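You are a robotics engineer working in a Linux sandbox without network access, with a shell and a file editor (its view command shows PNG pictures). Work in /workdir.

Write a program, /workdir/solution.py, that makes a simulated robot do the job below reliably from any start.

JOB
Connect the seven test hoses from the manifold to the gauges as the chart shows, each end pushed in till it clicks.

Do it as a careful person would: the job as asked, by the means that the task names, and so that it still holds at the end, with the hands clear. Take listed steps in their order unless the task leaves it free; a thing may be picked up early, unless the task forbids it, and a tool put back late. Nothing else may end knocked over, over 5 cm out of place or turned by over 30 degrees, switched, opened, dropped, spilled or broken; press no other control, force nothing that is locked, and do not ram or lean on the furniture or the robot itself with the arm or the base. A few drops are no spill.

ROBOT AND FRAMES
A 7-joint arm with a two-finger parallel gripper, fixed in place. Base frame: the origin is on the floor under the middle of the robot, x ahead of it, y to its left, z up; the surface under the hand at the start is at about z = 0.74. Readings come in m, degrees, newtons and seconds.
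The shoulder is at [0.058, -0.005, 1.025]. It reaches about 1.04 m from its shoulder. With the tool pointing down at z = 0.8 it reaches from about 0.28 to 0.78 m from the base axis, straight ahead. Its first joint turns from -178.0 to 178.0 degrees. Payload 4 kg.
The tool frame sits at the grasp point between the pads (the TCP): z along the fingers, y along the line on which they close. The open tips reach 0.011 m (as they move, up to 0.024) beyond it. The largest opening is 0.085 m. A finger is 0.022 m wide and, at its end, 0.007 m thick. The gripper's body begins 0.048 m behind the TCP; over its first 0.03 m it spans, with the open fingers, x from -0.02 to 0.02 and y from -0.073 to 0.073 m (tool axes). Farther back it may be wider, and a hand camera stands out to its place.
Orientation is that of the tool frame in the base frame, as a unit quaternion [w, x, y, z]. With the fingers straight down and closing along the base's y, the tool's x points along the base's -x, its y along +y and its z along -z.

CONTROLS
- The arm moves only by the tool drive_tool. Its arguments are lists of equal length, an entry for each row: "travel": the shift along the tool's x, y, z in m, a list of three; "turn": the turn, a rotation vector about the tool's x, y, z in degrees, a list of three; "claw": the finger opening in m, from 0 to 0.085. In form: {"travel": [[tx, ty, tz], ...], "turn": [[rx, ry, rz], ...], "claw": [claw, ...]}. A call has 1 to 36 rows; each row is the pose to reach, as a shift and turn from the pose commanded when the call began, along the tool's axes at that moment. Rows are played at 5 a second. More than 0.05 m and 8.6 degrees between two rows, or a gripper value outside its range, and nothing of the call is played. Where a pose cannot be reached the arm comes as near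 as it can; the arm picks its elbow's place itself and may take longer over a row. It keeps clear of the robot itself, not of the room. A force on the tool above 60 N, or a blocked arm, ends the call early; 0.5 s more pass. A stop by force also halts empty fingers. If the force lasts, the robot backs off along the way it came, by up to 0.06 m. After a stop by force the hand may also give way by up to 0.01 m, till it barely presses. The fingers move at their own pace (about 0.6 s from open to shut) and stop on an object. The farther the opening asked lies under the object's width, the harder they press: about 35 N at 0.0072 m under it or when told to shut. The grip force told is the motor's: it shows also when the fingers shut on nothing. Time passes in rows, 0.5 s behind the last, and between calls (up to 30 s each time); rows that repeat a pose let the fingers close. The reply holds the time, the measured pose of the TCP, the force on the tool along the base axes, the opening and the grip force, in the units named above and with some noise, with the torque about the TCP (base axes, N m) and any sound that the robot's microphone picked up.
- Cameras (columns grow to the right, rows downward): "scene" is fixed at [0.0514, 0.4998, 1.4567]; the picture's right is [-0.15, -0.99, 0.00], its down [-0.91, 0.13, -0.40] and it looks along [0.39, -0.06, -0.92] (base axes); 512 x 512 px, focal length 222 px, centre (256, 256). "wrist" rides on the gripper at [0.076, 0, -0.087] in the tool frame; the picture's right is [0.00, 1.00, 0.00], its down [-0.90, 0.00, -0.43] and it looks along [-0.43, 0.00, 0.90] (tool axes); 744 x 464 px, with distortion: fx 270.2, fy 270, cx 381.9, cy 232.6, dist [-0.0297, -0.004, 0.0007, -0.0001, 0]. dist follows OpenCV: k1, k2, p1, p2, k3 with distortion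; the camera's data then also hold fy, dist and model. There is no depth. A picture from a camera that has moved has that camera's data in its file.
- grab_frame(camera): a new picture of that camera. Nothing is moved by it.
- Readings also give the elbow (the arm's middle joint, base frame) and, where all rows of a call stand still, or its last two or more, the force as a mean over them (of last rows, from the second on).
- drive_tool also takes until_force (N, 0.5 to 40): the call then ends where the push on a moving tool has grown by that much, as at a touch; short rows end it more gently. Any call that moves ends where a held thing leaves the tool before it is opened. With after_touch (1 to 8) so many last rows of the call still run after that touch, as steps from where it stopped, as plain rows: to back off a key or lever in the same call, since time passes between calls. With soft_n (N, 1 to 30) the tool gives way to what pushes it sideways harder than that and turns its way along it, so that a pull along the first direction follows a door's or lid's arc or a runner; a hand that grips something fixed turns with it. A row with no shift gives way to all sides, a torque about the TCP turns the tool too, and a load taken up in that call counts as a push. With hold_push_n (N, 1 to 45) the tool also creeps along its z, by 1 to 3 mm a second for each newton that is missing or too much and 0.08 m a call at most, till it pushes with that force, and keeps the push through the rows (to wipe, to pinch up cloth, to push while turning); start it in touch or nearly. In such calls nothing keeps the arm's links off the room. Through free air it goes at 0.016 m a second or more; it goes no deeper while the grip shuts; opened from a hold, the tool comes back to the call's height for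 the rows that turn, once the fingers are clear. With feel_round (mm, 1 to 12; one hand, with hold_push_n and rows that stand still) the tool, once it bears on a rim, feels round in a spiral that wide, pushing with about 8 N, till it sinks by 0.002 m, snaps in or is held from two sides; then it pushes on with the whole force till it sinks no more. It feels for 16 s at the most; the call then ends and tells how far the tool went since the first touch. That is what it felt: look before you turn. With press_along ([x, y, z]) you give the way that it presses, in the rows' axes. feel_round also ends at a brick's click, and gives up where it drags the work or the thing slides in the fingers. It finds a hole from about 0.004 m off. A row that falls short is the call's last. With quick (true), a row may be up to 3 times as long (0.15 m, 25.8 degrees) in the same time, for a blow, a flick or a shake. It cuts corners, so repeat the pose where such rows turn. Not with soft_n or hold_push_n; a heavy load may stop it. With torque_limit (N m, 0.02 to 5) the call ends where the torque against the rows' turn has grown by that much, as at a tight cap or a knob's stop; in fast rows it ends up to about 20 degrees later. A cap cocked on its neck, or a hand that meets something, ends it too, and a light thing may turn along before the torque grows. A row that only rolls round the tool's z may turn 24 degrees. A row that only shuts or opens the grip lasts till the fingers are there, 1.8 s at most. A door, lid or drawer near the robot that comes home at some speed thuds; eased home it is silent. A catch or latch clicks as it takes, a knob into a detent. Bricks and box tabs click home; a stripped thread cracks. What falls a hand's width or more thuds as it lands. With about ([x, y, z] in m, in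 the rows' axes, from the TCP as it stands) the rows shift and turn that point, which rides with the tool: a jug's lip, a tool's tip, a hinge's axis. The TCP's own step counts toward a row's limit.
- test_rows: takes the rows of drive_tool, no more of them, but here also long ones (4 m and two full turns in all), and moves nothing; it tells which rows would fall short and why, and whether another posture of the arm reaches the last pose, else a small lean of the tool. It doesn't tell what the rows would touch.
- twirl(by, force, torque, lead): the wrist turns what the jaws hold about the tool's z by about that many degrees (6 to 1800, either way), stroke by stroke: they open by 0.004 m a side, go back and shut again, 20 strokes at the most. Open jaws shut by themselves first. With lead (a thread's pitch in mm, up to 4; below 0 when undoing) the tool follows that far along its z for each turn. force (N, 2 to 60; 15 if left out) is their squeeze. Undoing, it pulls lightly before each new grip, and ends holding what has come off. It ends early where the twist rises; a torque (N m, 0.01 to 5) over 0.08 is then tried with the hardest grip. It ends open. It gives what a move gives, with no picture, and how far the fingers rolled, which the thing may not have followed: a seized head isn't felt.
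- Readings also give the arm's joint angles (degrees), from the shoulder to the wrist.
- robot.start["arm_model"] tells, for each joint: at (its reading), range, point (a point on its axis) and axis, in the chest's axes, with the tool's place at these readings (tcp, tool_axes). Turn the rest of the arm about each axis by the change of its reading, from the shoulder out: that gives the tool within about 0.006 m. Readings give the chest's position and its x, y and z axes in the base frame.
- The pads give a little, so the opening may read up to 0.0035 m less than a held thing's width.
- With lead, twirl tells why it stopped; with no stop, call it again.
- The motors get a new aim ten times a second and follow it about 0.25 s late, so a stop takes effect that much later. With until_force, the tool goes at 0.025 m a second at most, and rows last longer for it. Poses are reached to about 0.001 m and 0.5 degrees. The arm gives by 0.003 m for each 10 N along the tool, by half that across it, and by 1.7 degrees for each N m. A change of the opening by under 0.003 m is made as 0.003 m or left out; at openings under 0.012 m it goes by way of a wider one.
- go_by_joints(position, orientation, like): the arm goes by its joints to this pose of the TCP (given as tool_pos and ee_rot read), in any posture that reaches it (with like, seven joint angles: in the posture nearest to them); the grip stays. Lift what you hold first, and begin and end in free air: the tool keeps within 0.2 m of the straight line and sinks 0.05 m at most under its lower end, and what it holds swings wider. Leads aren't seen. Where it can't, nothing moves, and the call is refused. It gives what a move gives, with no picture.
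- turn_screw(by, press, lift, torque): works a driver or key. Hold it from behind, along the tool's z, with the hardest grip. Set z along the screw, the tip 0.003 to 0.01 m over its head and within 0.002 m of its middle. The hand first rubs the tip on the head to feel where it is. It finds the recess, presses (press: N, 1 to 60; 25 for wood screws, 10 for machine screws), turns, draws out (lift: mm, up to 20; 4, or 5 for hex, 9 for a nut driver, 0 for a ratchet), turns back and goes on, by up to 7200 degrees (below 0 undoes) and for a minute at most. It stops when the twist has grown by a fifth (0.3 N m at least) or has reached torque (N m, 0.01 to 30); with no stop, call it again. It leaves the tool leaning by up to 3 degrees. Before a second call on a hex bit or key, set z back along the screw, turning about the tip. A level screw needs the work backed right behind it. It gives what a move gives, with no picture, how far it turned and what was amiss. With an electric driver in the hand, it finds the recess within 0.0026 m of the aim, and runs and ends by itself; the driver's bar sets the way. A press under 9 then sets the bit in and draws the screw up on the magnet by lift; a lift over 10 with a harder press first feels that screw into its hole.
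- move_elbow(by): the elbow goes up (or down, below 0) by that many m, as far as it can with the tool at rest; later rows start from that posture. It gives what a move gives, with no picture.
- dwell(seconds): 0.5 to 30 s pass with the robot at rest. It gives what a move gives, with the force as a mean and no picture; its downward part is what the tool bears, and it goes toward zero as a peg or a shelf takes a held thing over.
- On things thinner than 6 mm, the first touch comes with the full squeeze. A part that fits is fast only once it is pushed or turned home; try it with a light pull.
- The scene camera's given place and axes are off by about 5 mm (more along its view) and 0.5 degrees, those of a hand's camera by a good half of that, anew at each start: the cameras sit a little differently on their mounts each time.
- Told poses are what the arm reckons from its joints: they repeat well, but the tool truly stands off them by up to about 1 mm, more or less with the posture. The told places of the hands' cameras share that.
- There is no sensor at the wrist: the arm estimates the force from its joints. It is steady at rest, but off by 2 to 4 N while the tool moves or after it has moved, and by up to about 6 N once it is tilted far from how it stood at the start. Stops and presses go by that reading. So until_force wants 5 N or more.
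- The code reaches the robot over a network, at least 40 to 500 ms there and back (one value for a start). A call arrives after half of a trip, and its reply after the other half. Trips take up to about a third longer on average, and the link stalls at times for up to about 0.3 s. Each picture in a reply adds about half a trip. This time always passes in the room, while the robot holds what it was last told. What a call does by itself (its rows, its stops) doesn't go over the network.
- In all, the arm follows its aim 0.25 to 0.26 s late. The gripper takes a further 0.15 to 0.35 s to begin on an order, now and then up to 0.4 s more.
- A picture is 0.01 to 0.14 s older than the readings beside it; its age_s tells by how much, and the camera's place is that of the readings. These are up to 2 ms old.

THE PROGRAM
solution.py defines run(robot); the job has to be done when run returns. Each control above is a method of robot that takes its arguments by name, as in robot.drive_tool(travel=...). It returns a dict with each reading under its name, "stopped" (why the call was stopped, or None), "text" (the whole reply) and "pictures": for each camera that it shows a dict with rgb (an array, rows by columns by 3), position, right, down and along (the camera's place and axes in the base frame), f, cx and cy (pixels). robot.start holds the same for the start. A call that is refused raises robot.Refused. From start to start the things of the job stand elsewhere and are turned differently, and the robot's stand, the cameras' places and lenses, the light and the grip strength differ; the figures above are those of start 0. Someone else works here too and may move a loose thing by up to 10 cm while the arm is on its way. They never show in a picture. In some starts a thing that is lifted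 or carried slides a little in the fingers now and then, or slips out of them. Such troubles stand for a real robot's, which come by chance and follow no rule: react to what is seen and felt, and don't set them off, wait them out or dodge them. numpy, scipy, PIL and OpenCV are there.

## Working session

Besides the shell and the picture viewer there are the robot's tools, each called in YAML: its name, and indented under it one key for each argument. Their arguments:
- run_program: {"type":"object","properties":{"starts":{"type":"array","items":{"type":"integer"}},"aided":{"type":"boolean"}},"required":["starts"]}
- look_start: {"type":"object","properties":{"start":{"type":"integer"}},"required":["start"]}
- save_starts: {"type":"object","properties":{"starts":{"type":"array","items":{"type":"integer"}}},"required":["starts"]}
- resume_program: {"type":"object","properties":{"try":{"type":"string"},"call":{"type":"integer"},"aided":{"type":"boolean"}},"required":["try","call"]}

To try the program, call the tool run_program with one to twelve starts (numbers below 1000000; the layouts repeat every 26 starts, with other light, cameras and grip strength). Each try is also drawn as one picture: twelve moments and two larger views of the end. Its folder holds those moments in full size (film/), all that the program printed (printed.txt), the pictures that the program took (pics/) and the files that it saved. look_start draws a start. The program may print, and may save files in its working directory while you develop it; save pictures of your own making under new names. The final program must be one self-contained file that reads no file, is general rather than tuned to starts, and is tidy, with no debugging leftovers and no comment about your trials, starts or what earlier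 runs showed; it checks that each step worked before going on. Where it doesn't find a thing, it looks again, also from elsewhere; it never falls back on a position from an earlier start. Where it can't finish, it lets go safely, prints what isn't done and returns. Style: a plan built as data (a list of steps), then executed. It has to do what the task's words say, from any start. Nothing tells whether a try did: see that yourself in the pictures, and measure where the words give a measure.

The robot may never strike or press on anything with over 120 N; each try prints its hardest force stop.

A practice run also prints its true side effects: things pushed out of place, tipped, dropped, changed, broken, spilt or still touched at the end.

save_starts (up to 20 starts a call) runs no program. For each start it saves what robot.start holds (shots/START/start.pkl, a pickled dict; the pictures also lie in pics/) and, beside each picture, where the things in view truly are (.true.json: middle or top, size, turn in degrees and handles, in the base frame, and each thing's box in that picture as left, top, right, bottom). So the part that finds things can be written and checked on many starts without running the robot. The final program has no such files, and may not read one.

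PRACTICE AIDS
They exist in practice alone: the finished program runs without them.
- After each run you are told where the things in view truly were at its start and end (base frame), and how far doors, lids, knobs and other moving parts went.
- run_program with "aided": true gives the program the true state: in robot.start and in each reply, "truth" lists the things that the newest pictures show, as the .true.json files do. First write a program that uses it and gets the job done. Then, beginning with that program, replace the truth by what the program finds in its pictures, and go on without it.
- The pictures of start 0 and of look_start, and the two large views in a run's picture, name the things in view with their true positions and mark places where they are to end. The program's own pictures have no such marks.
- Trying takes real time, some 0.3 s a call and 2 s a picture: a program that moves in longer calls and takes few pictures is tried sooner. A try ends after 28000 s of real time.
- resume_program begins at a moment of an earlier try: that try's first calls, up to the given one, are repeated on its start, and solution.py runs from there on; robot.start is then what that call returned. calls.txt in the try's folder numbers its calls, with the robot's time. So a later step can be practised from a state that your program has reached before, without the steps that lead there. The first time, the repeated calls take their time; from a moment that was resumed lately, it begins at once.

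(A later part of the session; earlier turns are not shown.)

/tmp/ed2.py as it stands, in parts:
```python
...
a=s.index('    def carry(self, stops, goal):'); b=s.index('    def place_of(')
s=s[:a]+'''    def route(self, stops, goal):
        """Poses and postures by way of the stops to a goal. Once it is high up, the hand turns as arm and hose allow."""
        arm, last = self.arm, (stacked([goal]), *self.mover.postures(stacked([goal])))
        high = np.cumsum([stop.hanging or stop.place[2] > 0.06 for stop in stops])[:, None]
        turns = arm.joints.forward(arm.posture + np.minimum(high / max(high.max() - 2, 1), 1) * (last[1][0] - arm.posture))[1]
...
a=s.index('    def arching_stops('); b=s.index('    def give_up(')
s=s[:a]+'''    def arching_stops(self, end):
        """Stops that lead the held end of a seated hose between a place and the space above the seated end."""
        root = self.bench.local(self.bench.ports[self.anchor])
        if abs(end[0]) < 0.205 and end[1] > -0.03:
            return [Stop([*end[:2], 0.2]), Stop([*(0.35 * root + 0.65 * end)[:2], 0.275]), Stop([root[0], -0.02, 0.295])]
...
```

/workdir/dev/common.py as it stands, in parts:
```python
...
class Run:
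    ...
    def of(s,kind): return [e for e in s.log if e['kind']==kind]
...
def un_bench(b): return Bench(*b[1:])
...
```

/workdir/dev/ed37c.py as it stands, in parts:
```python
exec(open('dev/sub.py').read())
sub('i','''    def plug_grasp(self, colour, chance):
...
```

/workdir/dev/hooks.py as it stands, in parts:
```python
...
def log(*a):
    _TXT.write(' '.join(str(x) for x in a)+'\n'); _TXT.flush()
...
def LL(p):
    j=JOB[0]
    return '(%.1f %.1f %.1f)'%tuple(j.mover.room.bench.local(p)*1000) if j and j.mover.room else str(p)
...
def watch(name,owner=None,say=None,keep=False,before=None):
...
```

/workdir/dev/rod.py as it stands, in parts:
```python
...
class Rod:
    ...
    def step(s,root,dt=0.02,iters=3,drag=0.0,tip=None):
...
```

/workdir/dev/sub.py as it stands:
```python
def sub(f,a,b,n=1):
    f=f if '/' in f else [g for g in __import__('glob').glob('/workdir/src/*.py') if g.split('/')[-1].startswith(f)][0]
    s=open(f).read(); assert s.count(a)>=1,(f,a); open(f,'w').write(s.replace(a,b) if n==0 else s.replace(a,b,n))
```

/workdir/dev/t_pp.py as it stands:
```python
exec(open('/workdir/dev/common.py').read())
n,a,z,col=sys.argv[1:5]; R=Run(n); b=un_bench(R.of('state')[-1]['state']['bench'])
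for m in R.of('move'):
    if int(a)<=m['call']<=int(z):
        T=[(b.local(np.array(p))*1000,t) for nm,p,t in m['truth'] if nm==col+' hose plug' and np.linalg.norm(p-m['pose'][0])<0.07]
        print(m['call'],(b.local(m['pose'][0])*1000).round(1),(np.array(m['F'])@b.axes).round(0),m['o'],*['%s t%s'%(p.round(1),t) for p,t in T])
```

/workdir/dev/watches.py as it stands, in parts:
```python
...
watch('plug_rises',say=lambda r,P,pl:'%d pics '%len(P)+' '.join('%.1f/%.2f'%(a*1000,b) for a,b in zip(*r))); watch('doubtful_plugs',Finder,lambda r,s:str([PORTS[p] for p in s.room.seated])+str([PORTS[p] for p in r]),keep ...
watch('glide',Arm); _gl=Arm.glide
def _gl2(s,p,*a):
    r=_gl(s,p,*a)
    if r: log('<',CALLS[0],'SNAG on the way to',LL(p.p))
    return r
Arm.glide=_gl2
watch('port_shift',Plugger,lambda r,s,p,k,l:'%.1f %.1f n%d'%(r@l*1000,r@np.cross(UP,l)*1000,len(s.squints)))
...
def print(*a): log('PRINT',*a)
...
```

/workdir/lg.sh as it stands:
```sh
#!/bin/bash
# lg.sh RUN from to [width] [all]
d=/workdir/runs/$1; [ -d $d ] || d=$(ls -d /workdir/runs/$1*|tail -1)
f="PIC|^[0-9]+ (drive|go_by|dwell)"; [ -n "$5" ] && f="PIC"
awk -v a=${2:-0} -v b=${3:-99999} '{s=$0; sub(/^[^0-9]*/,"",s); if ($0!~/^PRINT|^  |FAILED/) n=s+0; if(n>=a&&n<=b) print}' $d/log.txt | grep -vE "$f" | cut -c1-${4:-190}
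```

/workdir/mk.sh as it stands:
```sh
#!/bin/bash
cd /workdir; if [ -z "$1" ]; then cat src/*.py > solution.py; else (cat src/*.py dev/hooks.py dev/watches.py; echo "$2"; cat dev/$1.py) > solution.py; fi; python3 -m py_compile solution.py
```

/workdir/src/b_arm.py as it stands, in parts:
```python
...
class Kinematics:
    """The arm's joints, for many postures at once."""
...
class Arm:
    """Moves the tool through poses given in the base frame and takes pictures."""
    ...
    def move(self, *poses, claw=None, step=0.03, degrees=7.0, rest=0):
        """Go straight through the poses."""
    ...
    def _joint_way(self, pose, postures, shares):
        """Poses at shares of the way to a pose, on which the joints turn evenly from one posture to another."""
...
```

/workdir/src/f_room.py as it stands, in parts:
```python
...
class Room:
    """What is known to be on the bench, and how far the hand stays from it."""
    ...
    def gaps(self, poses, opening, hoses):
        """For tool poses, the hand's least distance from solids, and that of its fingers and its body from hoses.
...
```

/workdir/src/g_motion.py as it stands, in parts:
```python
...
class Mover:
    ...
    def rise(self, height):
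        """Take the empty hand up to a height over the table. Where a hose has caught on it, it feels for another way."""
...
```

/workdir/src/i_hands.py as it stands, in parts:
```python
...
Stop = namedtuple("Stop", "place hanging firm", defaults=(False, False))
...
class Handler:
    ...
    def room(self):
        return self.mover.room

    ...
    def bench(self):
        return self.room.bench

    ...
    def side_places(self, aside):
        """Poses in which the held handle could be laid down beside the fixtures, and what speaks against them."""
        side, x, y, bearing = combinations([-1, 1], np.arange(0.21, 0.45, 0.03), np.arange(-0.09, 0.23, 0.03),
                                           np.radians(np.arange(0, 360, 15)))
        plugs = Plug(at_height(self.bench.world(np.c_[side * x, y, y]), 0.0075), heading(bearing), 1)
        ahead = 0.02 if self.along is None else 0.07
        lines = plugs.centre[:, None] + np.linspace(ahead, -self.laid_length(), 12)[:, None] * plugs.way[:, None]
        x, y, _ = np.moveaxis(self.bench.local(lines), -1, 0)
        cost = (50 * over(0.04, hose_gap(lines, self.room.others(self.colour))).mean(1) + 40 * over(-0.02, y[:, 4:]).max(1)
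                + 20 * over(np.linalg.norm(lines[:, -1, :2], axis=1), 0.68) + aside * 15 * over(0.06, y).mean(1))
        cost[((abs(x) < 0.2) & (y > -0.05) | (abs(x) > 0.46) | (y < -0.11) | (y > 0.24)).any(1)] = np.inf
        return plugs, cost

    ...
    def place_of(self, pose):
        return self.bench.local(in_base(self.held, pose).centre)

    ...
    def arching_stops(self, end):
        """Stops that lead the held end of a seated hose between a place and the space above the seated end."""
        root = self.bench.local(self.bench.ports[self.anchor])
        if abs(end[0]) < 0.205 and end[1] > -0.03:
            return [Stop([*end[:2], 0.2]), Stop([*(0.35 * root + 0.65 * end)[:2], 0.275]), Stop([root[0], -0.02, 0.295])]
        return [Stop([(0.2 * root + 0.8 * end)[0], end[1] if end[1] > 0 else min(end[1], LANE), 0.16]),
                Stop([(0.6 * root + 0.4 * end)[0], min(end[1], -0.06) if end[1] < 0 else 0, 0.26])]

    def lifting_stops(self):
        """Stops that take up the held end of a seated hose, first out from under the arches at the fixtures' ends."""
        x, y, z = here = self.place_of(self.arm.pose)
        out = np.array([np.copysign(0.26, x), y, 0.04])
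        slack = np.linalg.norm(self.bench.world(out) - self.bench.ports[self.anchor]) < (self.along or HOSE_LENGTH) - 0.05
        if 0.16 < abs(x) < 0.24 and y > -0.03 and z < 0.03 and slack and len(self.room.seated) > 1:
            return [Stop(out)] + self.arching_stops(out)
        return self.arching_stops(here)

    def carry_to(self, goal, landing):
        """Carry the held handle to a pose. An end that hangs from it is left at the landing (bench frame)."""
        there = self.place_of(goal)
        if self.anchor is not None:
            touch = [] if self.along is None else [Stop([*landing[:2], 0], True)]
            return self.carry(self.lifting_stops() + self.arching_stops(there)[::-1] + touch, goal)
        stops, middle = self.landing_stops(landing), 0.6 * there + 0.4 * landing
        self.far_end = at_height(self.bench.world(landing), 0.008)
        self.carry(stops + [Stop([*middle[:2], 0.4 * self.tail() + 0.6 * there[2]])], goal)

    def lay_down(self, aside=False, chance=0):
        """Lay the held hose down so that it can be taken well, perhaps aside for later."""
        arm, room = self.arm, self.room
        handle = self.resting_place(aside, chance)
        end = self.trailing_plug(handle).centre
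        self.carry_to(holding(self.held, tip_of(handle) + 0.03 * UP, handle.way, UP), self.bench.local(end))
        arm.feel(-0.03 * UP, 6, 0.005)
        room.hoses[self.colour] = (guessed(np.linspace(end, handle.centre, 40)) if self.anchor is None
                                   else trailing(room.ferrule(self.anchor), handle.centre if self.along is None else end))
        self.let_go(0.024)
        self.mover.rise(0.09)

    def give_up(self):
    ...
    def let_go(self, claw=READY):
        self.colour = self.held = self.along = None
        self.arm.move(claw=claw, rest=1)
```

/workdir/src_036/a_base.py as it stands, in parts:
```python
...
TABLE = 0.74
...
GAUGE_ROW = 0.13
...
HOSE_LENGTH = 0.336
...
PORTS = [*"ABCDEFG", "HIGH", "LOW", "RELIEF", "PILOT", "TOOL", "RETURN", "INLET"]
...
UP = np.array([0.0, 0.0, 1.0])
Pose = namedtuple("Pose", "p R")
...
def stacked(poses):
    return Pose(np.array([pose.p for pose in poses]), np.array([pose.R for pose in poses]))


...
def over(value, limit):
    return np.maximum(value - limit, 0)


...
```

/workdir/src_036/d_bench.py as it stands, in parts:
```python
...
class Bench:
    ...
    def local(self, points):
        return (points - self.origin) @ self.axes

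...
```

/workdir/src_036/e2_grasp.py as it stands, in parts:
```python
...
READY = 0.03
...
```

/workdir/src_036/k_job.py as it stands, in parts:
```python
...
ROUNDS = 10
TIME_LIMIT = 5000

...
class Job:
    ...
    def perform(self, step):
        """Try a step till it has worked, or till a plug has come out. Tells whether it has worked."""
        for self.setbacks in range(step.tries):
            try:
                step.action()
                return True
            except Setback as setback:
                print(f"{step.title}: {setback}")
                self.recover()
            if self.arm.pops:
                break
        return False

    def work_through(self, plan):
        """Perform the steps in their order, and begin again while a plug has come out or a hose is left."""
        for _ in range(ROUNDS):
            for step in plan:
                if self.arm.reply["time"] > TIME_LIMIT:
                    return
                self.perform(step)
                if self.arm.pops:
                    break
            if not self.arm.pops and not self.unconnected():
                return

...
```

```bash
cd /workdir && cat > dev/t_wrap.py <<'EOF'
exec(open('/workdir/dev/common.py').read())
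n=0
for d in sorted(glob.glob('/workdir/runs/03[346]_start*')):
    R=Run(d.split('/')[-1]); txt=open(d+'/log.txt').read().splitlines()
    for e in R.of('state'):
        if e['at']!='pick': continue
        s=e['state']; col=e['args'][0]; b=un_bench(s['bench'])
        anch=[p for p,c in s['seated'].items() if c==col]
        if not anch: continue
        pts=b.local(s['hoses'][col][0]); n+=1; seen=s['hoses'][col][1]
        if d.endswith('036_start46') and e['call']==541: print((pts[::4]*1000).round().astype(int).tolist())
        for p in s['seated']:
            if p in anch: continue
            off=(pts-b.local(b.ports[p]))@[1,1j,0]; a=np.unwrap(np.angle(off)); w=np.degrees(a[-1]-a[0])
            k=abs(off).argmin()
            if abs(w)>200 and pts[abs(off)<max(0.03,abs(off[k])+0.001),2].max()<0.095:
                i=[i for i,l in enumerate(txt) if l.startswith('%d '%(e['call']+1)) or l.startswith('!%d '%(e['call']+1))][0]
                tr=[l[:50] for l in txt[i:i+45] if 'SNAG' in l or 'pop' in l or 'PRINT' in l]
                print(d[-11:],e['call'],col,[PORTS[q] for q in anch],'round',PORTS[p],'%.0f'%w,'near',(pts[k]*1000).round(),'end',(pts[-1]*1000).round(),'seen %.2f'%seen.mean(),'plugs',len(s['hoses'][col][2]),tr[:1])
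print(n)
EOF
python3 dev/t_wrap.py; ./lg.sh 036_start46 536 556 150 all | cut -c1-170
```

```text
034_start13 652 green ['D'] round G -203 near [155.  10.  50.] end [176. -40.  26.] seen 0.47 plugs 1 []
034_start16 716 green ['D'] round F -228 near [107.   5.  60.] end [147. -60.  26.] seen 0.42 plugs 1 []
034_start16 1144 white ['INLET'] round G -284 near [140. -31.  48.] end [82. 13. 49.] seen 0.50 plugs 0 ['PRINT plug in both ends of the white hose: the fin']
034_start16 1144 white ['INLET'] round F -310 near [78. -8. 51.] end [82. 13. 49.] seen 0.50 plugs 0 ['PRINT plug in both ends of the white hose: the fin']
034_start16 1374 white ['INLET'] round G -210 near [155. -12.  50.] end [  68. -119.    2.] seen 0.53 plugs 0 ['!1388 drive 3094.6 8 q [-24, 61, 69, 87, -58, 73, ']
034_start19 1085 green ['D'] round E -211 near [47.  2. 73.] end [143. -58.  28.] seen 0.38 plugs 1 []
034_start19 1085 green ['D'] round F -227 near [90.  8. 41.] end [143. -58.  28.] seen 0.38 plugs 1 []
034_start24 861 green ['D'] round E -223 near [37.  8. 93.] end [133. -52.  25.] seen 0.47 plugs 1 []
/034_start3 224 black ['G'] round E 231 near [48.  1. 85.] end [-22. -85.  20.] seen 0.43 plugs 1 []
036_start37 852 green ['D'] round E -208 near [33. 16. 75.] end [175. -64.  33.] seen 0.42 plugs 1 []
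036_start37 852 green ['D'] round F -218 near [132.   2.  85.] end [175. -64.  33.] seen 0.42 plugs 1 []
036_start38 1397 green ['D'] round F -218 near [99.  4. 61.] end [113. -42.  35.] seen 0.48 plugs 1 []
036_start43 1126 blue ['B'] round D -222 near [ 8.  1. 78.] end [ 22. -39.  36.] seen 0.48 plugs 1 []
036_start45 180 black ['G'] round E 224 near [ 4. -2. 56.] end [-23. -71.  22.] seen 0.49 plugs 1 []
[[-91, 129, 87], [-90, 117, 106], [-90, 94, 109], [-88, 70, 106], [-90, 46, 103], [-91, 23, 100], [-98, 0, 97], [-112, -15, 85], [-129, -15, 69], [-146, -4, 57], [-162, 10, 45], [-182, 17, 34], [-203, 25, 25], [-226, 31, 19], [-249, 36, 14]]
036_start46 541 green ['LOW'] round A -268 near [-142.   -6.   60.] end [-249.   36.   14.] seen 0.69 plugs 1 ['< 549 SNAG on the way to (-147.3 -6.7 270.7)']
339
536 drive 1284.6 2 q [2, 55, -6, 97, -48, 54, 146] (-299.4 36.9 26.4) F [-1.64, -1.79, 1.81] o 0.0235 0.0   
537 drive 1287.8 4 q [3, 48, -5, 97, -46, 59, 140] (-298.7 36.8 90.1) F [-2.3, -1.1, 0.9] o 0.0235 0.0   
538 go_by 1297.4 0 q [36, 39, 1, 72, 7, 84, -31] (-284.6 40.1 193.5) F [-0.5, 0.4, -0.9] o 0.0235 0.1   
540 go_by 1301.4 0 q [55, 14, 0, 135, 57, 33, -90] (-211.1 -62.2 152.1) F [1.3, 0.4, -0.6] o 0.0235 0.1   
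< 541 free_ends 1.6s 1.27 sn0.69 (-272.5 39.8 10.7) az170 el-8 s0.82 || 1.27 sn0.69 (-273.0 39.9 10.6) az170 el-8 s0.82 || 0.00 sn0.53 
< 541 locate 3.3s green 2 pics r2.21 (-273.0 39.9 10.6) az170 el-8 s0.82 T(-91.4 129.9 55.0) tilt 1 T(-273.9 39.0 9.0) tilt 81
< 541 plug_grasp 0.2s cost 0.2 (-273.0 39.9 10.6) az170 el-8 s0.82 tilt 45 roll 0 depth 0.0 claw 28 flip 1
542 go_by 1317.2 0 q [2, 35, -4, 121, -73, 34, 140] (-265.4 38.2 90.6) F [-2.0, -3.0, 0.2] o 0.0235 0.0   
544 drive 1318.9 2 q [1, 40, -7, 122, -81, 30, 149] (-264.1 38.7 56.1) F [-1.4, -1.8, 1.0] o 0.0276 0.0   
545 drive 1320.9 7 q [0, 44, -8, 122, -87, 29, 156] (-265.0 38.7 31.6) F [-0.6, -2.2, 0.7] o 0.0276 0.0   
546 drive 1322.4 2 q [0, 44, -8, 122, -87, 29, 156] (-264.8 38.6 31.6) F [-0.61, -2.23, 0.87] o 0.0173 36.5   
< 546 pick 0.4s o 0.0173 curl 1.0 [-6.1 -0.5 21.2] pitch 45.0 yaw 0.2 0.77 T(-273.9 40.0 9.0) tilt 81 tool[-6.  -0.3 23.6]
< 546 holds_well 0.2s True
< 546 lean_toward 0.1s D lean -50
> 546 carry (-236 40 160) (-163 0 260) (-39 -60 260) (13 -80 160)
547 drive 1329.5 16 q [-9, 29, 0, 124, -73, 53, 49] (-215.0 37.6 172.8) F [-0.8, -2.1, 0.7] o 0.0173 35.8   
548 drive 1333.0 20 q [-9, 22, 8, 124, -67, 62, -9] (-182.9 27.4 222.2) F [2.3, -2.7, -3.2] o 0.0173 35.9 stopped in row 11: the force on the tool cha
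549 drive 1335.4 9 q [-9, 29, 0, 125, -74, 53, 49] (-215.1 35.6 173.0) F [-1.5, -2.4, 1.2] o 0.0173 35.5   
< 549 SNAG on the way to (-147.3 -6.7 270.7)
550 drive 1342.8 20 q [-17, 28, 18, 119, -57, 67, -19] (-63.3 20.5 174.8) F [4.4, 0.9, -3.2] o 0.0173 35.7 stopped in row 13: the force on the tool ch
551 drive 1345.8 12 q [-10, 28, -1, 125, -73, 52, 50] (-215.0 32.9 173.8) F [-1.2, -3.0, 1.8] o 0.0173 35.8   
< 551 SNAG on the way to (38.8 -31.3 173.2)
552 drive 1354.0 20 q [-27, 29, 13, 133, -74, 57, 18] (-43.6 8.6 139.5) F [4.4, -0.1, -1.6] o 0.0173 35.3 stopped in row 12: the force on the tool cha
553 drive 1356.9 11 q [-11, 29, -1, 125, -74, 52, 50] (-215.7 34.9 172.2) F [-1.5, -2.5, 1.6] o 0.0173 35.9   
< 553 SNAG on the way to (50.6 -61.0 119.7)
554 drive 1363.6 16 q [-1, 45, -11, 122, -88, 26, 157] (-265.1 36.4 31.5) F [0.3, -1.2, 0.8] o 0.0173 36.0   
555 drive 1365.0 2 q [-1, 44, -11, 122, -88, 26, 157] (-264.9 36.1 31.5) F [-0.08, -1.35, 0.22] o 0.0295 0.1   
< 555 give_up 0.0s 
< 555 carry SETBACK a hose is caught on something
PRINT plug in both ends of the green hose: a hose is caught on something
556 drive 1366.0 2 q [-1, 44, -11, 122, -88, 26, 157] (-264.9 36.2 31.5) F [-0.09, -1.37, 0.17] o 0.0295 0.2   
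```

```bash
cd /workdir && cat > dev/ed37d.py <<'EOF'
exec(open('dev/sub.py').read())
s=open('src/i_hands.py').read()
a=s.index('    def lifting_stops'); b=s.index('    def carry_to')
s=s[:a]+'''    def lifting_stops(self):
        """Stops that take up the held end of a seated hose.

        At the fixtures' ends it is first led back round the manifold, if it came that way, or out from under the arches.
        """
        x, y, z = here = self.place_of(self.arm.pose)
        course = self.bench.local(self.room.hoses[self.colour].points)
        if abs(x) > 0.16 and y > -0.03 and z < 0.03 and len(self.room.seated) > 1:
            back, out = np.array([np.copysign(0.19, x), -0.05, 0.12]), np.array([np.copysign(0.26, x), y, 0.04])
            if course[0, 1] > GAUGE_ROW / 2 and ((abs(course[:, 0]) < 0.135) & (course[:, 1] < 0)).any():
                return [Stop(back)] + self.arching_stops(back)
            if abs(x) < 0.24 and np.linalg.norm(out - course[0] + 0.038 * UP) < (self.along or HOSE_LENGTH) - 0.05:
                return [Stop(out)] + self.arching_stops(out)
        return self.arching_stops(here)

'''+s[b:]
s=s.replace('''np.linalg.norm(out - course[0] + 0.038 * UP) <''','''np.linalg.norm(out - root) <''').replace('''        course = self.bench.local(self.room.hoses[self.colour].points)
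        if abs(x) > 0.16''','''        root, course = map(self.bench.local, (self.bench.ports[self.anchor], self.room.hoses[self.colour].points))
        if abs(x) > 0.16''').replace('if course[0, 1] > GAUGE_ROW / 2 and','if root[1] > GAUGE_ROW / 2 and')
open('src/i_hands.py','w').write(s)
sub('i','''+ 40 * over(-0.02, y[:, 4:]).max(1)''','''+ 70 * over(-0.02, y[:, 4:]).max(1)''')
sub('i','''        self.let_go(0.024)
        self.mover.rise(0.09)
''','''        self.let_go(max(claw for claw in (0.024, 0.032, 0.04) if claw < 0.03 or self.has_room(claw)))
        self.mover.rise(0.09)
''')
EOF
python3 dev/ed37d.py; ./lg.sh 036_start38 44 58 150 all | cut -c1-190; python3 dev/t_pp.py 036_start38 49 56 black;python3 dev/t_pp.py 036_start38 49 56 white
```

```text
44 drive 131.4 16 q [47, 43, 13, 38, 3, 84, 51] (88.9 88.8 345.0) F [2.3, 0.7, -0.4] o 0.0152 38.6   
45 drive 135.1 16 q [45, 32, 16, 46, -5, 73, 35] (113.0 94.6 429.8) F [1.7, 0.1, -1.5] o 0.0152 38.9   
46 drive 138.9 16 q [20, 30, 12, 49, -26, 73, 28] (262.9 44.2 441.0) F [-1.0, 2.7, -1.4] o 0.0152 38.7   
47 drive 143.2 19 q [33, 22, 31, 62, -12, 73, -20] (311.5 -74.9 432.6) F [0.0, 1.8, -0.6] o 0.0148 39.5   
48 drive 147.0 16 q [43, 21, 28, 64, -16, 81, -42] (153.1 -56.2 406.4) F [0.6, -0.9, 0.1] o 0.0148 38.5   
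49 drive 150.0 12 q [36, 28, 25, 64, -23, 84, -39] (156.4 -52.2 351.4) F [0.7, 0.6, -0.2] o 0.0148 38.7   
50 drive 153.8 16 q [31, 44, 28, 68, -28, 78, -46] (216.2 -60.1 175.8) F [2.3, 2.0, -0.3] o 0.0148 38.6   
51 drive 157.3 15 q [21, 59, 26, 61, -31, 72, -37] (310.4 -59.0 56.8) F [0.4, 4.0, 2.0] o 0.0148 39.2   
52 drive 159.6 7 q [21, 60, 25, 62, -32, 69, -37] (309.6 -58.8 31.3) F [-0.1, 0.7, 0.8] o 0.0148 38.8 stopped in row 7: the force on the tool changed 
53 drive 160.8 2 q [21, 60, 25, 62, -32, 69, -37] (309.5 -58.9 31.2) F [-0.09, 0.74, 0.22] o 0.0239 0.7   
54 drive 163.8 4 q [21, 56, 26, 60, -30, 75, -38] (310.2 -60.0 90.2) F [1.5, 2.4, -0.4] o 0.0239 0.8   
!55 go_by 167.1 0 q [41, 25, 0, 107, 19, 40, -15] (95.9 -123.4 153.9) F [1.8, 2.1, -0.8] o 0.0236 0.0  ['heard: thud, thud, thud'] 
57 go_by 171.1 0 q [7, 36, 0, 86, -15, 56, 44] (267.3 -121.7 153.2) F [0.4, 2.4, -1.1] o 0.0236 0.2   
49 [156.4 -52.2 351.4] [ 0.  1. -0.] 0.0148
50 [216.2 -60.1 175.8] [ 0.  3. -0.] 0.0148
51 [310.4 -59.   56.8] [-3.  3.  2.] 0.0148
52 [309.6 -58.8  31.3] [-1.  0.  1.] 0.0148
53 [309.5 -58.9  31.2] [-1.  0.  0.] 0.0239
54 [310.2 -60.   90.2] [-1.  3. -0.] 0.0239
55 [  95.9 -123.4  153.9] [-0.  3. -1.] 0.0236
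49 [156.4 -52.2 351.4] [ 0.  1. -0.] 0.0148
50 [216.2 -60.1 175.8] [ 0.  3. -0.] 0.0148
51 [310.4 -59.   56.8] [-3.  3.  2.] 0.0148
52 [309.6 -58.8  31.3] [-1.  0.  1.] 0.0148
53 [309.5 -58.9  31.2] [-1.  0.  0.] 0.0239
54 [310.2 -60.   90.2] [-1.  3. -0.] 0.0239
55 [  95.9 -123.4  153.9] [-0.  3. -1.] 0.0236
```

```bash
cd /workdir && cat > dev/ed37e.py <<'EOF'
exec(open('dev/sub.py').read())
sub('i','''        self.let_go(max(claw for claw in (0.024, 0.032, 0.04) if claw < 0.03 or self.has_room(claw)))
        self.mover.rise(0.09)
''','''        self.let_go(self.widest_opening())
        self.mover.rise(0.09)
        arm.move(claw=READY)

    def widest_opening(self):
        """How far the fingers have room to open where they are. In a narrow gap, a plug that turns would stay jammed."""
        claws = np.array([0.024, 0.032, 0.042])
        solid = np.array([self.room.gaps(stacked([self.arm.aim]), claw, [])[0][0] for claw in claws])
        return claws[solid > min(solid[0], 0.002) - 0.002].max()
''')
EOF
python3 dev/ed37e.py; export OMP_NUM_THREADS=1 OPENBLAS_NUM_THREADS=1; (timeout 200 python3 dev/fake.py 016_start23 > /tmp/f1.txt 2>&1 & FORCE=1 timeout 300 python3 dev/fake.py 015_start2 > /tmp/f2.txt 2>&1; wait); tail -5 /tmp/f1.txt /tmp/f2.txt; tail -15 dev/fake.py; grep -c . /tmp/fake016_start23/log.txt; grep "PRINT\|FAILED" /tmp/fake016_start23/log.txt /tmp/fake015_start2/log.txt
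```

```text
        if k.get('until_force',0) in (11,14) and _r.random()<0.12:
            n=max(1,len(travel)//2); r=_dt(s,travel[:n],turn[:n],claw[:n],**k); r['stopped']='as was asked'; return r
        if _r.random()<0.002: s.heard='heard: pop'
        return _dt(s,travel,turn,claw,**k)
    Fake.drive_tool=dt
    def push(self,port,lean,force,*a,**k):
        if force>15: self.arm.move(holding(self.held,self.bench.ports[port]-0.012*UP,-UP,lean)); return _r.random()<0.5
        return _push(self,port,lean,force,*a)
    Plugger.push=push
    spot_port=lambda pic,port,reach:np.zeros(2) if reach==0.003 else None
    del Finder.refresh; Finder.refresh=_refresh
def go():
    job.work_through(job.connections()); job.report()
guarded(go)
assert b'__main__' not in open('log.pkl','rb').read()
767
/tmp/fake015_start2/log.txt:PRINT plug in both ends of the red hose: there is no place to lay a hose downtail: option used in invalid context -- 5
```

```bash
cd /workdir && for d in runs/036_start*; do echo "$d $(tail -1 $d/printed.txt | cut -c1-100)"; grep -h "PRINT" $d/log.txt | sed 's/PRINT //; s/plug in //; s/ of the//' | uniq -c | cut -c1-130 | head -9; done
```

```text
runs/036_start28 seated 6 t 3206.1 calls 1180
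      1 both ends orange hose: the fingers did not get hold of the orange hose
      1 both ends orange hose: the hand was stopped
      1 both ends orange hose: a plug was pulled out of its port
      1 one end orange hose: the fingers did not get hold of the orange hose
      1 one end orange hose: the plug did not find port F
      1 one end orange hose: the plug did not stay in port F
      1 one end orange hose: the hand was stopped
      1 one end orange hose: the plug did not click in port F
      1 one end orange hose: the fingers did not get hold of the orange hose
runs/036_start31 seated 14 t 2013.7 calls 728
      1 one end blue hose: the hand was stopped
runs/036_start34 seated 14 t 2167.2 calls 837
      1 both ends red hose: a hose is caught on something
runs/036_start35 seated 14 t 2654.3 calls 962
      2 both ends white hose: the plug is not in port E
      1 both ends white hose: there is no place to lay a hose down
runs/036_start37 seated 14 t 2778.2 calls 1078
      1 both ends white hose: the plug did not find port INLET
      2 one end black hose: the hand was stopped
      1 one end yellow hose: the hand was stopped
      1 clear the way for the red hose: the hand was stopped
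runs/036_start38 seated 12 t 3092.7 calls 1537
      6 one end yellow hose: the yellow hose was not found
      8 both ends yellow hose: the yellow hose was not found
      1 one end black hose: the hand was stopped
      1 both ends black hose: the fingers came down on something
      2 both ends black hose: the fingers did not get hold of the black hose
      1 clear the way for the red hose: the hand was stopped
runs/036_start41 seated 14 t 2689.5 calls 1083
      1 one end white hose: the hand was stopped
      1 one end orange hose: the hand was stopped
      1 both ends orange hose: a hose is caught on something
runs/036_start43 seated 14 t 2981.6 calls 1193
      1 both ends black hose: the hand is caught in a hose
      2 one end orange hose: the fingers came down on something
      1 one end orange hose: the plug did not find port F
      1 both ends red hose: a hose is caught on something
      1 both ends red hose: there is no way to carry a hose
      1 one end green hose: the hand was stopped
      3 one end green hose: the green hose was not found
      1 one end green hose: a hose slipped out of the fingers
      1 one end green hose: there is no place to lay a hose down
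runs/036_start44 seated 14 t 2546.1 calls 1051
      1 one end red hose: the hand is caught in a hose
      1 both ends black hose: there is no place to lay a hose down
      1 both ends black hose: the hand is caught in a hose
      1 both ends white hose: the fingers did not get hold of the white hose
      1 both ends white hose: the plug did not find port INLET
runs/036_start45 seated 9 t 4563.2 calls 1895
      2 both ends red hose: the plug did not click in port RELIEF
      1 both ends red hose: no plug of the red hose can be taken
      1 both ends red hose: the plug did not click in port RELIEF
      1 both ends red hose: the plug did not find port RELIEF
      1 both ends red hose: the fingers did not get hold of the red hose
      1 both ends red hose: the hand was stopped
      1 both ends red hose: the arm found no way to a pose
runs/036_start46 seated 11 t 3129.2 calls 1543
      1 both ends green hose: a hose is caught on something
      1 both ends green hose: a plug was pulled out of its port
      6 one end green hose: the green hose was not found
      8 both ends green hose: the green hose was not found
      2 clear the way for the blue hose: the green hose was not found
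runs/036_start49 seated 14 t 3146.0 calls 1202
      1 both ends white hose: the fingers came down on something
      1 both ends white hose: the fingers did not get hold of the white hose
      1 both ends white hose: a hose is caught on something
      1 both ends yellow hose: the plug did not stay in port TOOL
      2 both ends yellow hose: there is no place to lay a hose down
      1 both ends red hose: the fingers did not get hold of the red hose
      2 both ends blue hose: the fingers did not get hold of the blue hose
```

```bash
cd /workdir && cat > dev/t_gl.py <<'EOF'
exec(open('/workdir/dev/t_first.py').read().split("if __name__")[0])
n=0;bad=[0,0]
for d in sorted(glob.glob('/workdir/runs/036_start*')):
    R=Run(d.split('/')[-1]); st=[e for e in R.log if e['kind']=='origin'][0]['data'][0]
    arm=Arm.__new__(Arm); arm.joints=Kinematics(st); moves={m['call']:m for m in R.of('move')}; room=Room(un_bench(R.of('state')[-1]['state']['bench']))
    for g in R.of('glide'):
        m,m1=moves.get(g['call']-1),moves.get(g['call'])
        if not m or not m1 or m['pose'][0][2]>TABLE+0.08: continue
        pose,q=Pose(*g['args'][0]),g['args'][1]
        if np.linalg.norm(m1['pose'][0]-pose.p)>0.01: continue
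        arm.aim=Pose(*m['pose']); arm.reply={'joint angles':m['q']}; n+=1; out=[]
        for q0 in (arm.posture,arm.easy_posture):
            way=stacked([arm.aim]+arm._joint_way(pose,np.array([q0,q]),np.linspace(0.05,1,20)))
            s=room.gaps(way,m['o'],[])[0]; out.append(s.min()-min(s[0],s[-1]))
        bad=np.add(bad,np.array(out)<-0.002)
        if out[1]<-0.002: print(d[-7:],g['call'],np.round(np.array(out)*1000,1),m['o'],np.round(m['q']),np.degrees(arm.easy_posture).round(),np.degrees(q).round())
print(n,bad)
EOF
python3 dev/t_gl.py; grep -h -B1 "SETBACK the hand was stopped" runs/036_start*/log.txt | grep '^!' | cut -c1-140
```

```text
start38 43 [-2.  -2.1] 0.0152 [ 38.  59.  -2.  64.  13.  52. 117.] [ 40.  59.   0.  64.  10.  52. 119.] [39. 49.  0. 53.  7. 71. 89.]
start38 913 [-3.7 -3.9] 0.03 [  20.   48.   -0.  123. -109.   41.  168.] [  18.   48.   -3.  123. -110.   40.  169.] [ 19.  19.  -1. 114. -65.  43. 110.]
start38 924 [-2.2 -2.1] 0.03 [  25.   50.   -1.  123. -116.   41.  171.] [  26.   50.    0.  123. -116.   42.  171.] [ 25.  19.  -1. 115. -66.  41. 109.]
start43 962 [-3.1 -2.8] 0.0171 [-129.   70.  -39.   99.    1.  -29.   45.] [-128.   69.  -38.   99.    3.  -29.   43.] [-96.  42.   0.  80.   1.  20.  52.]
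start44 586 [-2.4 -2.4] 0.0032 [ 20.  46.  -2.  99. -33.  45. 128.] [ 20.  46.  -1.  99. -34.  45. 129.] [ 19.  46.   0.  72. -26.  83.  64.]
start46 351 [-2.9 -2.9] 0.0163 [ -34.   37.   -7.  134.  -60.   28. -109.] [ -33.   37.   -4.  134.  -61.   29. -107.] [-34.  13.  -0. 127. -28.  55. -76.]
start49 157 [-12.9 -10.2] 0.0296 [ 58.  49.  36. 140.   4. -40. -56.] [ 53.  47.  30. 140.  -2. -40. -48.] [  43.   10.    1.  123.   65.   37. -103.]
start49 619 [-3.2 -3.2] 0.03 [47. 54. -0. 71. -0. 54.  4.] [47. 54.  0. 71. -0. 54.  4.] [47. 43.  0. 53. -0. 83.  4.]
395 [19  8]
!611 drive 1706.1 6 q [-35, 63, -58, 124, 33, 37, 74] (-87.1 -129.1 28.3) F [-3.1, 1.2, 2.9] o 0.0237 0.1 stopped in row 5: the force on the
!580 drive 1624.5 16 q [75, 53, -50, 86, 64, 100, -111] (-202.0 -36.6 165.0) F [-0.8, 1.0, -0.5] o 0.0 29.5 stopped in row 12: the held thin
!208 drive 562.9 16 q [26, 66, 0, 36, -6, 83, 122] (223.5 62.0 82.3) F [-0.7, -1.5, 0.5] o 0.0 31.2 stopped in row 7: the held thing left th
!220 drive 605.1 16 q [30, 58, 5, 46, -12, 71, 112] (205.5 94.6 119.0) F [0.1, -2.8, 0.0] o 0.0 31.4 stopped in row 9: the held thing left t
!339 drive 940.1 20 q [28, 57, 7, 46, -15, 65, 92] (250.1 119.9 141.1) F [2.0, -1.3, -1.8] o 0.0 31.5 stopped in row 13: the held thing left
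!679 drive 1788.9 9 q [60, 75, 51, 81, 7, 10, -75] (384.6 78.1 24.2) F [0.4, -1.6, 0.2] o 0.0237 0.0 stopped in row 5: the force on the tool
!828 drive 1369.7 16 q [66, 39, -1, 72, 1, 67, 66] (-211.7 -60.1 179.3) F [2.3, 0.9, 2.8] o 0.0 31.8 stopped in row 15: the held thing left 
!1236 drive 2381.4 2 q [75, 67, 1, 44, -2, 68, -122] (-335.6 12.7 24.1) F [-0.26, 1.57, 1.39] o 0.0036 38.4 stopped in row 1: the held thing
!43 drive 133.2 17 q [-29, 72, 4, 36, -19, 103, 140] (218.9 -57.6 61.2) F [0.5, -0.3, -0.3] o 0.0 24.0 stopped in row 7: the held thing left
!426 drive 1091.2 16 q [28, 65, -3, 31, 28, 96, -115] (-185.9 52.1 155.2) F [-1.3, 1.2, 0.6] o 0.0 24.5 stopped in row 11: the held thing le
!830 drive 2101.4 11 q [-30, 70, 57, 107, -18, 13, -63] (294.3 29.0 25.7) F [0.6, 1.0, 2.3] o 0.0235 0.1 stopped in row 4: the force on the 
!835 drive 2107.4 9 q [-27, 67, 56, 110, -20, 15, -64] (283.3 -7.0 25.5) F [3.0, 1.0, 3.4] o 0.0296 0.5 stopped in row 5: the force on the t
!840 drive 2124.6 9 q [-22, 69, 59, 110, -20, 24, -66] (274.2 -42.3 27.0) F [1.3, 0.9, 3.3] o 0.0293 0.0 stopped in row 4: the force on the 
!849 drive 2145.8 9 q [-18, 72, 60, 107, -17, 36, -68] (270.5 -84.2 29.0) F [2.4, 0.8, 4.0] o 0.0293 0.1 stopped in row 5: the force on the 
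!854 drive 2162.7 7 q [-18, 69, 58, 106, -15, 44, -65] (262.0 -121.0 31.1) F [2.1, 1.6, 2.5] o 0.0293 0.1 stopped in row 5: the force on the
```

```bash
cd /workdir && cat > dev/ed37f.py <<'EOF'
exec(open('dev/sub.py').read())
sub('k','''        """Try a step till it has worked, or till a plug has come out. Tells whether it has worked."""
        for self.setbacks in range(step.tries):
            try:''','''        """Try a step till it has worked, a plug has come out or the time is up. Tells whether it has worked."""
        for self.setbacks in range(step.tries):
            if self.arm.reply["time"] > TIME_LIMIT:
                break
            try:''')
sub('k','''                if self.arm.reply["time"] > TIME_LIMIT:
                    return
                self.perform(step)''','''                self.perform(step)''')
sub('k','TIME_LIMIT = 5000','TIME_LIMIT = 4200')
sub('dev/watches.py','''watch('glide',Arm); _gl=Arm.glide
def _gl2(s,p,*a):
    r=_gl(s,p,*a)
    if r: log('<',CALLS[0],'SNAG on the way to',LL(p.p))
    return r
Arm.glide=_gl2''','''watch('glide',Arm); _gl=Arm.venture
def _gl2(s,p,*a):
    r=_gl(s,p,*a)
    if r: log('<',CALLS[0],'SNAG on the way to',LL(p[-1].p))
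    return r
Arm.venture=_gl2
watch('widest_opening',Handler,lambda r,s:str(r))''')
EOF
python3 dev/ed37f.py; export OMP_NUM_THREADS=1 OPENBLAS_NUM_THREADS=1; (FAULT=1 timeout 280 python3 dev/fake.py 016_start6 > /tmp/f1.txt 2>&1 & FAULT=2 FORCE=1 timeout 280 python3 dev/fake.py 016_start20 > /tmp/f2.txt 2>&1; wait); cat /tmp/f1.txt /tmp/f2.txt | cut -c1-200; grep -h "PRINT\|FAILED\|Error" /tmp/fake016_start6/log.txt /tmp/fake016_start20/log.txt | cut -c1-150| sort | uniq -c | sort -rn | head -20; grep -h widest /tmp/fake016_start20/log.txt | head
```

```text
seated 14 t 2468.9 calls 892
seated 14 t 2567.1 calls 908
      4 PRINT plug in both ends of the blue hose: a hose is caught on something
      2 PRINT plug in one end of the black hose: something is in the way before port G
      2 PRINT plug in both ends of the orange hose: a hose is caught on something
      1 PRINT plug in both ends of the yellow hose: something is in the way before port TOOL
      1 PRINT plug in both ends of the white hose: a hose is caught on something
      1 PRINT plug in both ends of the red hose: something is in the way before port RELIEF
      1 PRINT plug in both ends of the red hose: a hose is caught on something
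      1 PRINT plug in both ends of the green hose: something is in the way before port LOW
      1 PRINT plug in both ends of the black hose: there is no place to lay a hose down
      1 PRINT plug in both ends of the black hose: something is in the way before port RETURN
< 57 widest_opening 0.0s 0.042
< 134 widest_opening 0.0s 0.042
< 166 widest_opening 0.0s 0.042
< 188 widest_opening 0.0s 0.042
< 325 widest_opening 0.0s 0.042
< 582 widest_opening 0.0s 0.042
< 609 widest_opening 0.0s 0.042
< 701 widest_opening 0.0s 0.042
< 795 widest_opening 0.0s 0.042
```

```bash
cd /workdir && grep -n "pop" runs/036_start46/log.txt | head -3; awk '/^556 drive/{p=1} p{print} /not found/{if(p) exit}' runs/036_start46/log.txt | grep -v "PIC\|go_by\|free_ends" | cut -c1-175 | head -50
```

```text
757:!570 drive 1431.8 9 q [-2, 20, 36, 115, -33, 64, -34] (35.1 -34.4 181.1) F [-0.6, -1.5, -0.5] o 0.0149 35.5  ['heard: pop'] 
556 drive 1366.0 2 q [-1, 44, -11, 122, -88, 26, 157] (-264.9 36.2 31.5) F [-0.09, -1.37, 0.17] o 0.0295 0.2   
557 drive 1376.0 8 q [4, 15, -2, 111, -46, 50, 102] (-265.1 36.9 249.8) F [0.8, -1.8, 0.2] o 0.0295 0.1   
< 557 recover 0.1s 
< 561 locate 3.1s green 2 pics r2.21 (-270.9 37.6 10.3) az156 el-6 s0.83 T(-90.4 128.9 58.0) tilt 3 T(-271.9 38.0 10.0) tilt 84
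< 561 plug_grasp 0.1s cost 2.3 (-270.9 37.6 7.5) az156 el0 s0.83 tilt 35 roll -8 depth -1.2 claw 23 flip 1
564 drive 1404.9 2 q [11, 38, 0, 119, -68, 29, 115] (-265.6 39.0 57.0) F [-0.5, -2.8, 0.3] o 0.0228 0.0   
565 drive 1406.9 7 q [9, 41, -2, 119, -74, 26, 122] (-265.1 38.5 31.7) F [-1.0, -1.0, -0.3] o 0.0228 0.2   
566 drive 1408.4 2 q [9, 41, -2, 119, -74, 26, 122] (-265.2 38.5 31.6) F [-1.03, -1.03, -0.24] o 0.0149 35.9   
< 566 pick 0.3s o 0.0149 curl 1.0 [-6.2 -0.1 22.5] pitch 55.1 yaw -0.0 0.81 T(-271.9 38.0 10.0) tilt 85 tool[-5.1 -0.  22. ]
< 566 holds_well 0.1s True
< 566 lean_toward 0.1s D lean -50
> 566 carry (-235 38 160) (-163 0 260) (-39 -60 260) (13 -80 160)
567 drive 1415.3 20 q [-3, 36, 11, 115, -68, 69, 7] (-215.7 46.9 169.1) F [-3.1, -1.8, -0.1] o 0.0149 35.8   
568 drive 1418.8 16 q [-4, 27, 17, 120, -68, 71, -24] (-183.4 37.0 216.5) F [1.5, -2.9, -3.3] o 0.0149 36.2 stopped in row 7: the force on the tool changed by as much as was a
569 drive 1420.6 6 q [-3, 36, 11, 116, -69, 68, 7] (-216.9 44.8 169.3) F [-2.2, -2.8, 1.4] o 0.0149 36.1   
< 569 SNAG on the way to (-146.3 -10.0 270.6)
!570 drive 1431.8 9 q [-2, 20, 36, 115, -33, 64, -34] (35.1 -34.4 181.1) F [-0.6, -1.5, -0.5] o 0.0149 35.5  ['heard: pop'] 
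< 570 glide SETBACK a plug was pulled out of its port
< 570 carry SETBACK a plug was pulled out of its port
PRINT plug in both ends of the green hose: a plug was pulled out of its port
< 570 resting_place 0.8s (-317.9 54.7 7.5) az-162 el0 s1.00
> 570 carry (-1 -80 160) (-46 -60 260) (-181 0 260) (-272 55 160)
571 drive 1437.4 20 q [-3, 27, 10, 100, -7, 73, 40] (4.6 -30.7 179.4) F [-1.9, 0.3, -0.1] o 0.0149 35.8   
572 drive 1442.9 20 q [-12, 14, -12, 97, -1, 85, 131] (-48.3 -53.2 284.0) F [-1.4, -1.0, -1.4] o 0.0149 35.6   
573 drive 1449.1 8 q [-14, 20, -13, 97, -28, 77, 119] (-174.1 1.8 281.8) F [-2.8, -1.4, -0.5] o 0.0149 35.3   
574 drive 1455.6 8 q [-2, 34, -13, 95, -31, 60, 116] (-265.4 56.3 181.9) F [-1.7, -2.1, 0.6] o 0.0149 35.7   
575 drive 1461.5 4 q [1, 48, -16, 98, -33, 42, 121] (-311.0 56.6 59.9) F [-1.8, -1.1, 0.5] o 0.0149 36.0   
576 drive 1463.5 7 q [1, 51, -16, 98, -35, 40, 124] (-310.2 56.2 30.1) F [-1.6, -1.4, 0.9] o 0.0149 35.2   
577 drive 1465.0 2 q [1, 51, -16, 98, -35, 40, 124] (-310.1 56.1 30.1) F [-1.56, -1.58, 0.36] o 0.0235 0.0   
578 drive 1468.2 4 q [1, 44, -16, 98, -33, 46, 119] (-310.5 56.5 90.1) F [-1.2, -1.7, -1.8] o 0.0235 0.1   
579 drive 1469.4 2 q [1, 44, -16, 98, -33, 46, 119] (-310.6 56.4 89.8) F [-1.22, -1.68, -1.87] o 0.0295 0.1   
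580 drive 1476.5 8 q [3, 30, -14, 88, -29, 67, 105] (-310.4 56.8 250.3) F [-2.0, -2.0, -1.5] o 0.0295 0.1   
< 580 recover 1.2s 
===== FAILED plug in both ends of the green hose
===== 580 t=1476 find the plugs that came out
< 591 find_pulled_plugs 1.1s {4: 'white', 13: 'white', 6: 'black', 12: 'black', 2: 'yellow', 11: 'yellow', 5: 'orange', 10: 'orange', 0: 'red', 9: 'red'}
===== 591 t=1503 clear the way for the white hose
===== 591 t=1503 plug in one end of the white hose
===== 591 t=1503 plug in both ends of the white hose
===== 591 t=1503 clear the way for the black hose
===== 591 t=1503 plug in one end of the black hose
===== 591 t=1503 plug in both ends of the black hose
===== 591 t=1503 clear the way for the yellow hose
===== 591 t=1503 plug in one end of the yellow hose
===== 591 t=1503 plug in both ends of the yellow hose
===== 591 t=1503 clear the way for the orange hose
===== 591 t=1503 plug in one end of the orange hose
===== 591 t=1503 plug in both ends of the orange hose
===== 591 t=1503 clear the way for the red hose
===== 591 t=1503 plug in one end of the red hose
```

```bash
cd /workdir && ./mk.sh full "TIME_LIMIT=3200"
tail -3 solution.py
```

```text
        try: _run(Counted(robot))
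        except Enough: pass
    guarded(go)
```

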